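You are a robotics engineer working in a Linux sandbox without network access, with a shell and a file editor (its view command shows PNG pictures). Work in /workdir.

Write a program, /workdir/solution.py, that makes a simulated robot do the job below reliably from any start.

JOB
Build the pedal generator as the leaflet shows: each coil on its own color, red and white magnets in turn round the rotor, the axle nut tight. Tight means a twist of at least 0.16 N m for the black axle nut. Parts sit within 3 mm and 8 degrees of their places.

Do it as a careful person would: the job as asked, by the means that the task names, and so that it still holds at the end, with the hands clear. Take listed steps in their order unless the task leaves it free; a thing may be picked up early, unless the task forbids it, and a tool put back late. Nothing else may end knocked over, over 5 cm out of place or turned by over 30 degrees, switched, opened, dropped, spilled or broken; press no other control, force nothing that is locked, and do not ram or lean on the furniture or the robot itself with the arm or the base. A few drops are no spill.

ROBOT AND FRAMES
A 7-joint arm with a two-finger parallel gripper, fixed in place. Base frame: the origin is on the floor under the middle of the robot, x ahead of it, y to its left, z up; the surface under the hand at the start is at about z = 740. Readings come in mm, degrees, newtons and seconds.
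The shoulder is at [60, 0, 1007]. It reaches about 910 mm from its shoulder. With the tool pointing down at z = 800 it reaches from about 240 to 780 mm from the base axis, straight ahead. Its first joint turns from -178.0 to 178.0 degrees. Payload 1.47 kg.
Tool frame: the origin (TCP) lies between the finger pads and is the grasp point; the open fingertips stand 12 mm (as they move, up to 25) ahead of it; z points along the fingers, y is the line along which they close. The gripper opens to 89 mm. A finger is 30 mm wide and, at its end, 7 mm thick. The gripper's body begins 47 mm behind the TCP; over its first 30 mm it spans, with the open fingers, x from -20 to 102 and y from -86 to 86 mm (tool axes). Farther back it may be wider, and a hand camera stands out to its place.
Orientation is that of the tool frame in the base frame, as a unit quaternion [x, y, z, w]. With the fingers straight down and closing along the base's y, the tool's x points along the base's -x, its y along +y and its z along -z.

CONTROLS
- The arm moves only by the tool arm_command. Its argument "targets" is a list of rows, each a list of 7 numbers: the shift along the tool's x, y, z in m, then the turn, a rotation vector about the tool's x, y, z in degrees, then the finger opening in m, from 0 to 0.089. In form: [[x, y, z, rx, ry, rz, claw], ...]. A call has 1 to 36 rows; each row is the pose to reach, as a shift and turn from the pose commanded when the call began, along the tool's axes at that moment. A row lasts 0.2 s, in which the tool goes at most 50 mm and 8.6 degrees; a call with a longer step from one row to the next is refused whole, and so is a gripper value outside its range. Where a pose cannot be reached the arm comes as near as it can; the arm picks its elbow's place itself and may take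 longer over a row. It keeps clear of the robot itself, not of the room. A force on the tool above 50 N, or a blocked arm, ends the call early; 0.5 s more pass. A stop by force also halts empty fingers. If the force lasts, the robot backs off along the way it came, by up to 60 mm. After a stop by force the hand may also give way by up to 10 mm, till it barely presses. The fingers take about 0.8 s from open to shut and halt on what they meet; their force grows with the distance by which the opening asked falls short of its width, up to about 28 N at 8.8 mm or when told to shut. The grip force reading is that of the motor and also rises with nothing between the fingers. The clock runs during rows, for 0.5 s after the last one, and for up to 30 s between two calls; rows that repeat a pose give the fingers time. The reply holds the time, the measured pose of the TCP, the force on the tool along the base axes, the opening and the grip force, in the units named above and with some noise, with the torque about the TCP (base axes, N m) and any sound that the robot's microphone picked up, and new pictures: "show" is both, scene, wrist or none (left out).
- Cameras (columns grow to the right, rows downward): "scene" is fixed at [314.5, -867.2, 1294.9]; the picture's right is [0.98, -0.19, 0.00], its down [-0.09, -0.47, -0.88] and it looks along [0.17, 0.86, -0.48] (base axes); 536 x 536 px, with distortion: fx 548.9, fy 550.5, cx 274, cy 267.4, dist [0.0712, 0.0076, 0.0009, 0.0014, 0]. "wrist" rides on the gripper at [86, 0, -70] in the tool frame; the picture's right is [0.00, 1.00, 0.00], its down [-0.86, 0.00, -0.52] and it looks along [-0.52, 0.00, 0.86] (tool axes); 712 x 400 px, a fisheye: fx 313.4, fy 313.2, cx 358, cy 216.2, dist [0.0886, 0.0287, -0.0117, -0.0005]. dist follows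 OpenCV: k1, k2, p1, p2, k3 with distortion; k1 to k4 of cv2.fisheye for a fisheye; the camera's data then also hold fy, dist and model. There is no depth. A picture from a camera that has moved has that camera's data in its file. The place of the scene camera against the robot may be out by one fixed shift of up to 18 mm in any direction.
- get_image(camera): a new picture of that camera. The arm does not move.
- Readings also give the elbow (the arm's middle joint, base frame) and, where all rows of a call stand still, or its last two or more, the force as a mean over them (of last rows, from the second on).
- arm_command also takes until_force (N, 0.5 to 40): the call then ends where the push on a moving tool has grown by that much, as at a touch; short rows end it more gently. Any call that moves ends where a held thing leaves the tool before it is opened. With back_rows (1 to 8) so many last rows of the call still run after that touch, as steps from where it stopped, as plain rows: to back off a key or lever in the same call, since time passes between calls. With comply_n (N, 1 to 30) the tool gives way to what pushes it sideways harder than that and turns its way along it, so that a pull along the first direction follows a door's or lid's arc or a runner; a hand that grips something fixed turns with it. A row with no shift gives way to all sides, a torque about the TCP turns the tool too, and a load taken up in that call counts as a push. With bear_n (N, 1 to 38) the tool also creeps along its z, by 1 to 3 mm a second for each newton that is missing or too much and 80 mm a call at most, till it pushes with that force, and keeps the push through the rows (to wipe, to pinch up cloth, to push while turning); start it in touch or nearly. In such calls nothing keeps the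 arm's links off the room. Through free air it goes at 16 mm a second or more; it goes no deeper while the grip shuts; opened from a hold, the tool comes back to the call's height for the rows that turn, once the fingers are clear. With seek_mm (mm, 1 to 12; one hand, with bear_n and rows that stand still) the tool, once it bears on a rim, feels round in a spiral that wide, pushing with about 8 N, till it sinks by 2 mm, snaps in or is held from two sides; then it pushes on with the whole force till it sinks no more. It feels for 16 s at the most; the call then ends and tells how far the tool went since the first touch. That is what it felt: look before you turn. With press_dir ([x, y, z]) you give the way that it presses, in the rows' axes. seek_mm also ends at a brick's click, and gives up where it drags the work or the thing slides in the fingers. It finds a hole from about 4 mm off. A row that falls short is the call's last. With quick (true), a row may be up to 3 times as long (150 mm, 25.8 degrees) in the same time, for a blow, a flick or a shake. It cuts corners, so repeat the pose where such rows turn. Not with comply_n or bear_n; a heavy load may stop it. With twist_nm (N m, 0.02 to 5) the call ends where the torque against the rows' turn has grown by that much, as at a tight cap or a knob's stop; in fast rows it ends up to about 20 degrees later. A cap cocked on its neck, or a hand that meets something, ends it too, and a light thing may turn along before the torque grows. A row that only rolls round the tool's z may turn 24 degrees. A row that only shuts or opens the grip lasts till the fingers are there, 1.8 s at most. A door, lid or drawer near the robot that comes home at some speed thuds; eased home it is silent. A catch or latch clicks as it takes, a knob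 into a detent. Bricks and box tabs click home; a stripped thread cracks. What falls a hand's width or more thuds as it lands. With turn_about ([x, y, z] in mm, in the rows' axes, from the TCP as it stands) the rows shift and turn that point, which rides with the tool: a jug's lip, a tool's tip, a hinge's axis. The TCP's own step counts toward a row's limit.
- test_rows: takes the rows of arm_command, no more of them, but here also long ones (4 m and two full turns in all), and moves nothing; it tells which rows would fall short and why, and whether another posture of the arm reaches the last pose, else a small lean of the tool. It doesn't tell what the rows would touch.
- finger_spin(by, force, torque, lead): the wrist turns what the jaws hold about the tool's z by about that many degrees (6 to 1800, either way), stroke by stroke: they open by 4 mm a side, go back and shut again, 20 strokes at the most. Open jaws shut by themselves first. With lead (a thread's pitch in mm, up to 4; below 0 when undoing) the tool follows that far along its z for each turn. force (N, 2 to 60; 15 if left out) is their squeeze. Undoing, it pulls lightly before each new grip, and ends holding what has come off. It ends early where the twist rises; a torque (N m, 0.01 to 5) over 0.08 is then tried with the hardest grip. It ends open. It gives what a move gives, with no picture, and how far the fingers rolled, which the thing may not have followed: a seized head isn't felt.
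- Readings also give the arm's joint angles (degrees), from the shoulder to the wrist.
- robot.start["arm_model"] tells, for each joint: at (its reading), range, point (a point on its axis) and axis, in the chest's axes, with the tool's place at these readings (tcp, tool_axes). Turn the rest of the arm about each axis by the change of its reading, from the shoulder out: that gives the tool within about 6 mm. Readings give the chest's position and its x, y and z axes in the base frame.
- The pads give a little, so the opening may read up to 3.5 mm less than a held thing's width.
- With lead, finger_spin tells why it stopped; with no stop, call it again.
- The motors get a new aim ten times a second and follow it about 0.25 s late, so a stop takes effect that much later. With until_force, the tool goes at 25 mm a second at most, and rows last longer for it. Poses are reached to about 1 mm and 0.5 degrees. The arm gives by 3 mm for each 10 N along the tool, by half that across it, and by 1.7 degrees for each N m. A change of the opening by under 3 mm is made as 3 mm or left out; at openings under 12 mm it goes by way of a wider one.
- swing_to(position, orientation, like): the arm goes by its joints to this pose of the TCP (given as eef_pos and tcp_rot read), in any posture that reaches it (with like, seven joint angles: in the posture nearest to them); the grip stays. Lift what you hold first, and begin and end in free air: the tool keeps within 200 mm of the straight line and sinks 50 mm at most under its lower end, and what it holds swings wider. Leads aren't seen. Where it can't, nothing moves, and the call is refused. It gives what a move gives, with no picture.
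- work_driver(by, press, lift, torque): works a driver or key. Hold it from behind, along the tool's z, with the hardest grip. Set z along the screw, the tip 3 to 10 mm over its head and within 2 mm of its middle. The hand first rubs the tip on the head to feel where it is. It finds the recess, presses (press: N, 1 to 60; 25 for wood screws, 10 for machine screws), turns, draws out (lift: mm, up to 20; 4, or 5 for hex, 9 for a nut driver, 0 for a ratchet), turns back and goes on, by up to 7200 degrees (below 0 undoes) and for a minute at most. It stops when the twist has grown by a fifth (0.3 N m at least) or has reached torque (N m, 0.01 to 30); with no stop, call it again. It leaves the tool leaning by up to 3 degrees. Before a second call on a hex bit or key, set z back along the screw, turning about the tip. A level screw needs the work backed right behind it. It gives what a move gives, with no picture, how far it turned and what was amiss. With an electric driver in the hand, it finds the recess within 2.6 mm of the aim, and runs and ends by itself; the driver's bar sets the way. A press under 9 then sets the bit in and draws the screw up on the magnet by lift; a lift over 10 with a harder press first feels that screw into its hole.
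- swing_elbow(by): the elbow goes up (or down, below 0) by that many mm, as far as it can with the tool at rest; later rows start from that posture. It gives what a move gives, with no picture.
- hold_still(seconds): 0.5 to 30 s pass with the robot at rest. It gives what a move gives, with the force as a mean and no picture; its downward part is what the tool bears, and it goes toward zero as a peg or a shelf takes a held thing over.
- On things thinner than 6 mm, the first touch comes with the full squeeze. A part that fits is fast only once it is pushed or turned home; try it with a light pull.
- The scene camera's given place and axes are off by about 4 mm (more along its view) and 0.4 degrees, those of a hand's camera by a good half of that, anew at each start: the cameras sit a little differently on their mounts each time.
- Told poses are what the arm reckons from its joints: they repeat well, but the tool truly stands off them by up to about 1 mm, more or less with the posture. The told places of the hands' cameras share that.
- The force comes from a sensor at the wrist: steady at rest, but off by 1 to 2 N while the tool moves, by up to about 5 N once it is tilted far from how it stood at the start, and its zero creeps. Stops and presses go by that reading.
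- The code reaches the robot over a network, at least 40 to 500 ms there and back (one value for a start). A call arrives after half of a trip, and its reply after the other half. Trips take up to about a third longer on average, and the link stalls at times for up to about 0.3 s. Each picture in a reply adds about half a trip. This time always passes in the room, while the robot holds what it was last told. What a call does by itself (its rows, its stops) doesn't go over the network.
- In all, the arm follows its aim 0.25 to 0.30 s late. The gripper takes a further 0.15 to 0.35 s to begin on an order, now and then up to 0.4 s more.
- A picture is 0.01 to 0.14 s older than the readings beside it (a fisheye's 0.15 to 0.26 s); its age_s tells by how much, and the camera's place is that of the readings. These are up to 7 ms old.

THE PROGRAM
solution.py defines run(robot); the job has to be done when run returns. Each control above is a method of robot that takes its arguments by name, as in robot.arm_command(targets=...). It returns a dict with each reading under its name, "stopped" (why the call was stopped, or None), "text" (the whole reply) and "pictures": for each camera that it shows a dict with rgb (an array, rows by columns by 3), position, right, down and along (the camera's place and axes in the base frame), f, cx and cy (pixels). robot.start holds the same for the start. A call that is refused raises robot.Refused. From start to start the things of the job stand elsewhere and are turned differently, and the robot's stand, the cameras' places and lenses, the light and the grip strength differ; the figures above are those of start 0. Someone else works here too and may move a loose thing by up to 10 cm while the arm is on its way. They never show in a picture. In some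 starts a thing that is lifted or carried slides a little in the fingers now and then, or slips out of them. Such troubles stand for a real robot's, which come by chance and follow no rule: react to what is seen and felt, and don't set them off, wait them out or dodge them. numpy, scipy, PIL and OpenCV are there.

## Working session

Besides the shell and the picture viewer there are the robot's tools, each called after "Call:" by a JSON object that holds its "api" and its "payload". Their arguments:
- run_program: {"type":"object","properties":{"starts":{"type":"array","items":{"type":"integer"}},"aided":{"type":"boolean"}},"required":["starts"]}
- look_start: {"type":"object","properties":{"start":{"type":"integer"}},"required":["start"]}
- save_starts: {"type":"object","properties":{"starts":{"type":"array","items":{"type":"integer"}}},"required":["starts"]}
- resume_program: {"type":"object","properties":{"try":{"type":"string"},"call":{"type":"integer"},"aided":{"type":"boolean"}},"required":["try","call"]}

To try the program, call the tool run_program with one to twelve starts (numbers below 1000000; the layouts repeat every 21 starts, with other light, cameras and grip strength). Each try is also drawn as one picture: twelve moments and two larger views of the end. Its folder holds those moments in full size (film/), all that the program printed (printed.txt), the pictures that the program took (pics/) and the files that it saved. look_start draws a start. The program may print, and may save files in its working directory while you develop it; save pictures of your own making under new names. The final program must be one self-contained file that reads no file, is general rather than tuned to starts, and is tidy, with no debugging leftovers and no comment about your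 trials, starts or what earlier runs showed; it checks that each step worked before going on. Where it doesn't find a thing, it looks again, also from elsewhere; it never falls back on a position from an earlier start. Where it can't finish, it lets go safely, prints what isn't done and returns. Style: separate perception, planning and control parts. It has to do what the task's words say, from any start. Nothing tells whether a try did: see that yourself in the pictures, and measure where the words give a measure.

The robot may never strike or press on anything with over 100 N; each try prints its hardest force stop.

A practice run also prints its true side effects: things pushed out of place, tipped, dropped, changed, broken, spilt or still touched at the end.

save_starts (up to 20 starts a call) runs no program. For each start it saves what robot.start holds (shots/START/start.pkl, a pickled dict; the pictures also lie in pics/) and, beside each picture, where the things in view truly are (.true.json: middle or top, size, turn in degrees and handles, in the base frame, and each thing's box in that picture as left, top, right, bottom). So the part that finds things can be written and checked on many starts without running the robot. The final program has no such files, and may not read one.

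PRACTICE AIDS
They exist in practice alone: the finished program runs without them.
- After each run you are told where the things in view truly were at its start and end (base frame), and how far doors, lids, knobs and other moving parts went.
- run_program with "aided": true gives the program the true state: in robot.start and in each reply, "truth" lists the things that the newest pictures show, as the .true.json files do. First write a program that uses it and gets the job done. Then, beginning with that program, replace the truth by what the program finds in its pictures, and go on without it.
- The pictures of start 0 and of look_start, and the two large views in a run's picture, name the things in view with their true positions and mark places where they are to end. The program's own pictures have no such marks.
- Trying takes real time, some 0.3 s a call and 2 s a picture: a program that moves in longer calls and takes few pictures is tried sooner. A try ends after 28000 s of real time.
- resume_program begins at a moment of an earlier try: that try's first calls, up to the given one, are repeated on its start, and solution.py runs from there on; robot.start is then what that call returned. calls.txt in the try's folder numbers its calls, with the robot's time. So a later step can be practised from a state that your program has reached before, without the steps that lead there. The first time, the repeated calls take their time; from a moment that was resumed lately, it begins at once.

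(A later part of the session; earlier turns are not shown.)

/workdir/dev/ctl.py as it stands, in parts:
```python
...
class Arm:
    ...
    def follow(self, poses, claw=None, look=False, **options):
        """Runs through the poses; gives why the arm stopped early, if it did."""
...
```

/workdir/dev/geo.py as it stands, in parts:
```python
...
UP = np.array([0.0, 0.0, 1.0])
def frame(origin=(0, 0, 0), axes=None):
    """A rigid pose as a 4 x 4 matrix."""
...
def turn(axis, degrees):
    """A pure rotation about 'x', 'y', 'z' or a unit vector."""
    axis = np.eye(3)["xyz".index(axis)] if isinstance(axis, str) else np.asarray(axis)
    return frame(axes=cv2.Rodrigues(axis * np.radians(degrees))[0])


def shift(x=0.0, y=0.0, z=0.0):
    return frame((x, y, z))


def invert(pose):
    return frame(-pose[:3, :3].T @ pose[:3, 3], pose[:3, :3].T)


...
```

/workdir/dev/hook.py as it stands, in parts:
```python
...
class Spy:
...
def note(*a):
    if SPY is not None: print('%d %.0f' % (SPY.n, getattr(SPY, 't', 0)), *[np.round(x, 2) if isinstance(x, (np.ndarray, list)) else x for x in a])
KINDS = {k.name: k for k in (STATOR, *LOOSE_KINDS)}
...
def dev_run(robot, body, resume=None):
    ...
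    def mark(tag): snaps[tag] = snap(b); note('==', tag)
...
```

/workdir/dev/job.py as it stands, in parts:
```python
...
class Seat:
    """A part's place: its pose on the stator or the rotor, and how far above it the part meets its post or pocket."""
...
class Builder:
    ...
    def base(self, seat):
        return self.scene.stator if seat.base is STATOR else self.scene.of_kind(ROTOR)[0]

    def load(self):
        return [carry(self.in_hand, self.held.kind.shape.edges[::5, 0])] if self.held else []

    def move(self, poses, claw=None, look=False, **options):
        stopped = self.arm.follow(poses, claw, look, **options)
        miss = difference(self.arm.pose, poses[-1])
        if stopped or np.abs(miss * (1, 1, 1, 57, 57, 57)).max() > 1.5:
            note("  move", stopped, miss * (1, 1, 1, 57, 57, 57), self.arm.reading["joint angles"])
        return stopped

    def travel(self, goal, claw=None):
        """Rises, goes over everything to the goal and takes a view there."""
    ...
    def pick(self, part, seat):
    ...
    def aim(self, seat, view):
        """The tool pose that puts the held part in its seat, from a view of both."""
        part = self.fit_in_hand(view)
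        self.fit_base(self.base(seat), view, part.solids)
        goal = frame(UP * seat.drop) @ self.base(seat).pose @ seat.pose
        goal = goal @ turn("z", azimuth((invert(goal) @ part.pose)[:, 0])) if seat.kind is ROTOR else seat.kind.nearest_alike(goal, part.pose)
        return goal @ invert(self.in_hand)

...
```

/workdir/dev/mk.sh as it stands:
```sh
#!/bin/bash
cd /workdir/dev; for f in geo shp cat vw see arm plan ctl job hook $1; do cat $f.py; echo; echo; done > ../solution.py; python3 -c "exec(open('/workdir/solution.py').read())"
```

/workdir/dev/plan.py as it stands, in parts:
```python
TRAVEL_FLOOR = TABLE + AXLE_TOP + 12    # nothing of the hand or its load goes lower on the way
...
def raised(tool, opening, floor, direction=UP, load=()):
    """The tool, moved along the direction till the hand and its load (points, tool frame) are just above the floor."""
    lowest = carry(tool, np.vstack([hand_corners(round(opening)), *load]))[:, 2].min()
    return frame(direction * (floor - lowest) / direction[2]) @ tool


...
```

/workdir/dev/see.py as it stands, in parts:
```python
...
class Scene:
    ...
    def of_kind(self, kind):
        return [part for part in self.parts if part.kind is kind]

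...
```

```bash
cd /workdir/dev; cat > r6.py <<'E'
def tilt_in(b, seat, tool, tips=(10, 7), e=(1.6, 1.6), o=(1.0, 2.5)):
    a = b.arm
    entry = frame(UP * seat.entry) @ tool @ b.in_hand
    sx, sy = 1, 1
    corner = shift(11 * sx, 7 * sy)
    def at(share, x, y, depth):
        return entry @ shift(sx * x, sy * y, -depth) @ corner @ turn("x", -sy * tips[0] * share) @ turn("y", sx * tips[1] * share) @ invert(corner) @ invert(b.in_hand)
    def st(tag):
        r = a.reading; R = entry[:3, :3]; p = invert(entry) @ a.pose @ b.in_hand @ corner
        note(tag, p[:3, 3] - corner[:3, 3], 'F', np.array(r['wrist_force']) @ R, bool(r['stopped'])); return -p[2, 3]
    a.follow([at(1, -e[0], -e[1], -3)])
    a.follow([at(1, -e[0], -e[1], d) for d in np.arange(-1, 6, 1.2)], until_force=3); depth = st('  touch')
    rows = [at(1, -e[0] + (e[0] + o[0]) * s, -e[1] + (e[1] + 1) * s, depth) for s in (0.33, 0.66, 1)]
    rows += [at(1 - s, o[0], 1 + (o[1] - 1) * s, depth) for s in (0.25, 0.5, 0.75, 1)]
    rows += [at(0, o[0], o[1], depth + 1.5), at(0, o[0] / 2, o[1], depth + 3.5), at(0, 0, o[1], seat.entry + 1.5)]
    a.follow(rows, until_force=15); return st('  down')

def run(robot):
    def body(b, mark):
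        seats = [Seat(KINDS[a], KINDS[c], *r) for a, c, *r in b.extra]
        seat = seats[9]; seat.entry = 7.5
        b.goals = lambda seat: [b.base(seat).pose @ seat.pose]
        part = [p for p in b.scene.of_kind(seat.kind) if not p.fitted][0]
        transfer, direct = b.pick(part, seat)
        view = b.travel(raised(transfer.place, 14, TRAVEL_FLOOR, UP, b.load()))
        tool = b.aim(seat, view); mark('h')
        for off in [(0, 0), (1, 1), (-1, -1), (1, -1), (-1, 1), (0, 0), (1.5, 0), (-1.5, 0), (0, 1.5), (0, -1.5)]:
            b.move([frame(UP * 11) @ tool], look=True)
            tool = b.aim(seat, b.arm.view())
            note(off, 'depth %.1f' % tilt_in(b, seat, tool @ shift(*off)))
            b.move([frame(UP * 11) @ b.arm.aim])
            tool = frame(UP * (tool[2, 3] - b.arm.aim[2, 3])) @ b.arm.aim
    dev_run(robot, body, ('/workdir/runs/012_start31/log.pkl', '9'))
E
./mk.sh r6
```

```text
(no output)
```

Call:
{"api": "resume_program", "payload": {"try": "012_start31", "call": 106}}

```text
start 31: the program ran to its end; ended at 333 s after 55 calls; force stops 0; side effects: gen magnet is still touched; picture: runs/015_start31/film.png
truly, at the start (base frame, mm): stator plate middle [542.0, -73.0, 794.0], turned -88.0 degrees; yellow coil middle [555.0, 185.0, 758.0], turned -90.0 degrees; green coil middle [656.0, 142.0, 758.0], turned 2.0 degrees; blue coil middle [630.0, 273.0, 758.0], turned 43.0 degrees; yellow coil middle [371.0, 129.0, 750.0], turned -163.0 degrees; green coil middle [426.0, 140.0, 750.0], turned -7.0 degrees; blue coil middle [501.0, 260.0, 758.0], turned -90.0 degrees; brass axle sleeve middle [452.0, 50.0, 751.0], turned -86.0 degrees; magnet rotor middle [741.0, 273.0, 772.0], turned -96.0 degrees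; north magnet middle [566.0, -225.0, 756.0], turned -143.0 degrees; south magnet middle [627.0, -212.0, 756.0], turned -158.0 degrees; north magnet middle [706.0, -268.0, 756.0], turned 169.0 degrees; south magnet middle [493.0, -204.0, 753.0], turned -47.0 degrees; north magnet middle [508.0, -357.0, 756.0], turned 80.0 degrees; south magnet middle [364.0, -237.0, 748.0], turned -22.0 degrees; north magnet middle [351.0, -358.0, 748.0], turned -126.0 degrees
truly, at the end (base frame, mm): stator plate middle [542.0, -73.0, 794.0], turned -88.0 degrees; yellow coil middle [544.0, -119.0, 763.0], turned -127.0 degrees; green coil middle [501.0, -52.0, 763.0], turned 57.0 degrees; yellow coil middle [540.0, -27.0, 763.0], turned 178.0 degrees; blue coil middle [503.0, -98.0, 763.0], turned 179.0 degrees; magnet rotor middle [542.0, -73.0, 804.0], turned -86.0 degrees; north magnet middle [539.0, -27.0, 790.0], turned -86.0 degrees; south magnet middle [627.0, -212.0, 756.0], turned -158.0 degrees; north magnet middle [706.0, -268.0, 756.0], turned 169.0 degrees; south magnet middle [507.0, -43.0, 793.0], turned -43.0 degrees; north magnet middle [508.0, -357.0, 756.0], turned 80.0 degrees; south magnet middle [364.0, -237.0, 748.0], turned -22.0 degrees; north magnet middle [351.0, -358.0, 748.0], turned -126.0 degrees; south magnet middle [436.0, -316.0, 748.0], turned 72.0 degrees; steel keeper disc middle [685.0, -388.0, 755.0], turned -153.0 degrees; teal drive pulley middle [713.0, -200.0, 756.0], turned 173.0 degrees
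 True
125 270   down [-0.45  0.84 -7.22] F [-1.61 -2.29  3.1 ] False
125 270 (-1, -1) depth 7.2
126 271   move None [-0.5   0.1  -4.    0.1  -0.05  0.1 ] [ -52.6   16.3   48.3  129.9  -17.8   40.6 -114.9]
127 273   move None [-1.2  -0.7   1.88 -0.09  0.31 -0.35] [ -53.    15.5   48.8  129.6  -16.7   41.8 -115.3]
127 273   in hand [ 0.02 -0.    0.03  0.   -0.07 -0.04] 0.53 0.40
127 273   base [ 1.06 -0.95  0.    0.    0.    3.16] 0.55 0.33
129 276   touch [-1.8  -1.82 -3.67] F [ 0.44 -0.08  0.7 ] True
130 279   down [-0.53  1.39 -7.43] F [-2.4  -2.08  2.3 ] False
130 279 (1, -1) depth 7.4
132 283   in hand [ 0.42 -0.    0.04 -0.   -0.2   0.01] 0.53 0.40
132 283   base [-1.46  0.77 -0.   -0.    0.    2.32] 0.59 0.35
134 286   touch [-1.48 -2.3  -2.95] F [0.33 0.25 0.6 ] True
135 289   down [ 0.43  2.03 -7.65] F [-0.42  0.59  3.3 ] False
135 289 (-1, 1) depth 7.6
137 291   in hand [-0.47  0.   -0.    0.   -0.29 -0.01] 0.48 0.40
137 291   base [ 0.48 -0.24  0.   -0.    0.    1.96] 0.59 0.34
139 294   touch [-1.35 -1.17 -4.73] F [0.21 0.09 0.2 ] False
140 297   down [-0.75  2.04 -7.87] F [-1.99 -1.85  2.5 ] False
140 297 (0, 0) depth 7.9
142 300   in hand [-0.26 -0.    0.01  0.   -0.09 -0.02] 0.48 0.40
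142 300   base [ 0.1   0.01  0.   -0.    0.    2.28] 0.57 0.31
144 303   touch [-2.61 -1.25 -3.67] F [-0.07  0.07  0.1 ] True
145 306   down [-2.34  1.5  -7.3 ] F [-4.15 -0.79  1.  ] False
145 306 (1.5, 0) depth 7.3
146 307   move None [-3.2   1.1  -2.5   0.24  0.27 -0.05] [ -52.9   14.7   47.8  130.9  -15.    41.1 -126.7]
147 308   in hand [ 0.66 -0.    0.05  0.01 -0.27 -0.06] 0.28 0.40
147 308   base [-0.4   0.74 -0.   -0.    0.    1.98] 0.55 0.34
149 312   touch [-2.96 -2.35 -2.82] F [ 0.07 -0.07  0.6 ] True
150 315   down [ 0.06  2.03 -7.95] F [ 1.98 -1.13  2.5 ] False
150 315 (-1.5, 0) depth 8.0
152 317   in hand [-0.23 -0.    0.02  0.    0.05 -0.02] 0.56 0.40
152 317   base [ 0.3  -0.66 -0.   -0.   -0.    1.66] 0.61 0.34
154 320   touch [-2.2  -1.87 -3.17] F [ 0.06 -0.21  0.3 ] True
155 323   down [-0.56  2.26 -7.66] F [-1.13  0.03  3.2 ] False
155 323 (0, 1.5) depth 7.7
157 326   in hand [ 0.06 -0.    0.01 -0.   -0.02  0.02] 0.46 0.40
157 326   base [-0.4   0.37  0.   -0.    0.    0.16] 0.59 0.34
159 329   touch [-2.09 -1.89 -5.07] F [-0.06  0.21  0.3 ] False
160 332   down [-1.37  0.8  -6.35] F [-2.23 -3.47  4.1 ] False
160 332 (0, -1.5) depth 6.3
161 332   move None [ 0.   -0.1  -5.5  -0.04 -0.11  0.1 ] [ -51.9   14.6   46.1  131.1  -14.2   40.3 -132.4]
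```

```bash
cat /workdir/runs/015*/printed.txt | cut -c1-200 | head -40
```

```text
107 236 refit white magnet [0.5  1.09 0.13] tilt 25>25 score 0.81 1.00
108 238   move None [ 1.72  0.08 -0.93 -0.07 -0.28 -0.02] [-54.6  18.6  37.1 132.3 -62.9  37.2 -98. ]
109 240   at pick [ 1.29 -0.48 -1.29  0.09 -0.24 -0.13] gap 28.1/28.0 [-53.5  21.2  35.1 132.1 -67.1  36.4 -94.7]
110 241   grip 14.3 27.8 [-0.2 -0.3  0.1] [ 0.03 -0.04  0.01] direct True
111 244   in hand [-1.05  0.31 -0.    0.   -0.38  0.14] 0.38 0.47
111 244   base [-0.36 -0.11 -0.    0.    0.   -0.24] 0.65 0.49
111 244 == h
112 246   in hand [ 0.41 -0.    0.04  0.01 -0.19 -0.08] 0.43 0.49
112 246   base [ 0.29  0.38 -0.   -0.    0.    0.07] 0.62 0.32
114 249   touch [-2.15 -2.38 -3.21] F [0.32 0.17 0.6 ] True
115 252   down [-0.45  1.56 -8.03] F [-0.46 -1.69  2.2 ] False
115 252 (0, 0) depth 8.0
117 256   in hand [-0.59  0.    0.01  0.01 -0.08 -0.12] 0.54 0.40
117 256   base [-1.34 -0.19 -0.   -0.    0.    2.85] 0.57 0.35
119 259   touch [-2.44 -1.9  -4.82] F [-1.9   0.33  1.1 ] False
120 262   down [-1.93  1.2  -7.75] F [-3.66 -0.82  1.4 ] False
120 262 (1, 1) depth 7.7
121 263   move None [-2.1   1.1  -2.4   0.23  0.4   0.  ] [ -52.8   16.    48.8  130.2  -17.6   40.5 -112.4]
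122 264   in hand [ 0.04 -0.    0.03  0.01 -0.15 -0.08] 0.51 0.40
122 264   base [ 1.03  0.38 -0.   -0.    0.    1.88] 0.60 0.34
124 268   touch [-1.67 -2.01 -3.  ] F [0.33 0.14 0.6 ] True
125 270   down [-0.45  0.84 -7.22] F [-1.61 -2.29  3.1 ] False
125 270 (-1, -1) depth 7.2
126 271   move None [-0.5   0.1  -4.    0.1  -0.05  0.1 ] [ -52.6   16.3   48.3  129.9  -17.8   40.6 -114.9]
127 273   move None [-1.2  -0.7   1.88 -0.09  0.31 -0.35] [ -53.    15.5   48.8  129.6  -16.7   41.8 -115.3]
127 273   in hand [ 0.02 -0.    0.03  0.   -0.07 -0.04] 0.53 0.40
127 273   base [ 1.06 -0.95  0.    0.    0.    3.16] 0.55 0.33
129 276   touch [-1.8  -1.82 -3.67] F [ 0.44 -0.08  0.7 ] True
130 279   down [-0.53  1.39 -7.43] F [-2.4  -2.08  2.3 ] False
130 279 (1, -1) depth 7.4
132 283   in hand [ 0.42 -0.    0.04 -0.   -0.2   0.01] 0.53 0.40
132 283   base [-1.46  0.77 -0.   -0.    0.    2.32] 0.59 0.35
134 286   touch [-1.48 -2.3  -2.95] F [0.33 0.25 0.6 ] True
135 289   down [ 0.43  2.03 -7.65] F [-0.42  0.59  3.3 ] False
135 289 (-1, 1) depth 7.6
137 291   in hand [-0.47  0.   -0.    0.   -0.29 -0.01] 0.48 0.40
137 291   base [ 0.48 -0.24  0.   -0.    0.    1.96] 0.59 0.34
139 294   touch [-1.35 -1.17 -4.73] F [0.21 0.09 0.2 ] False
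140 297   down [-0.75  2.04 -7.87] F [-1.99 -1.85  2.5 ] False
140 297 (0, 0) depth 7.9
```

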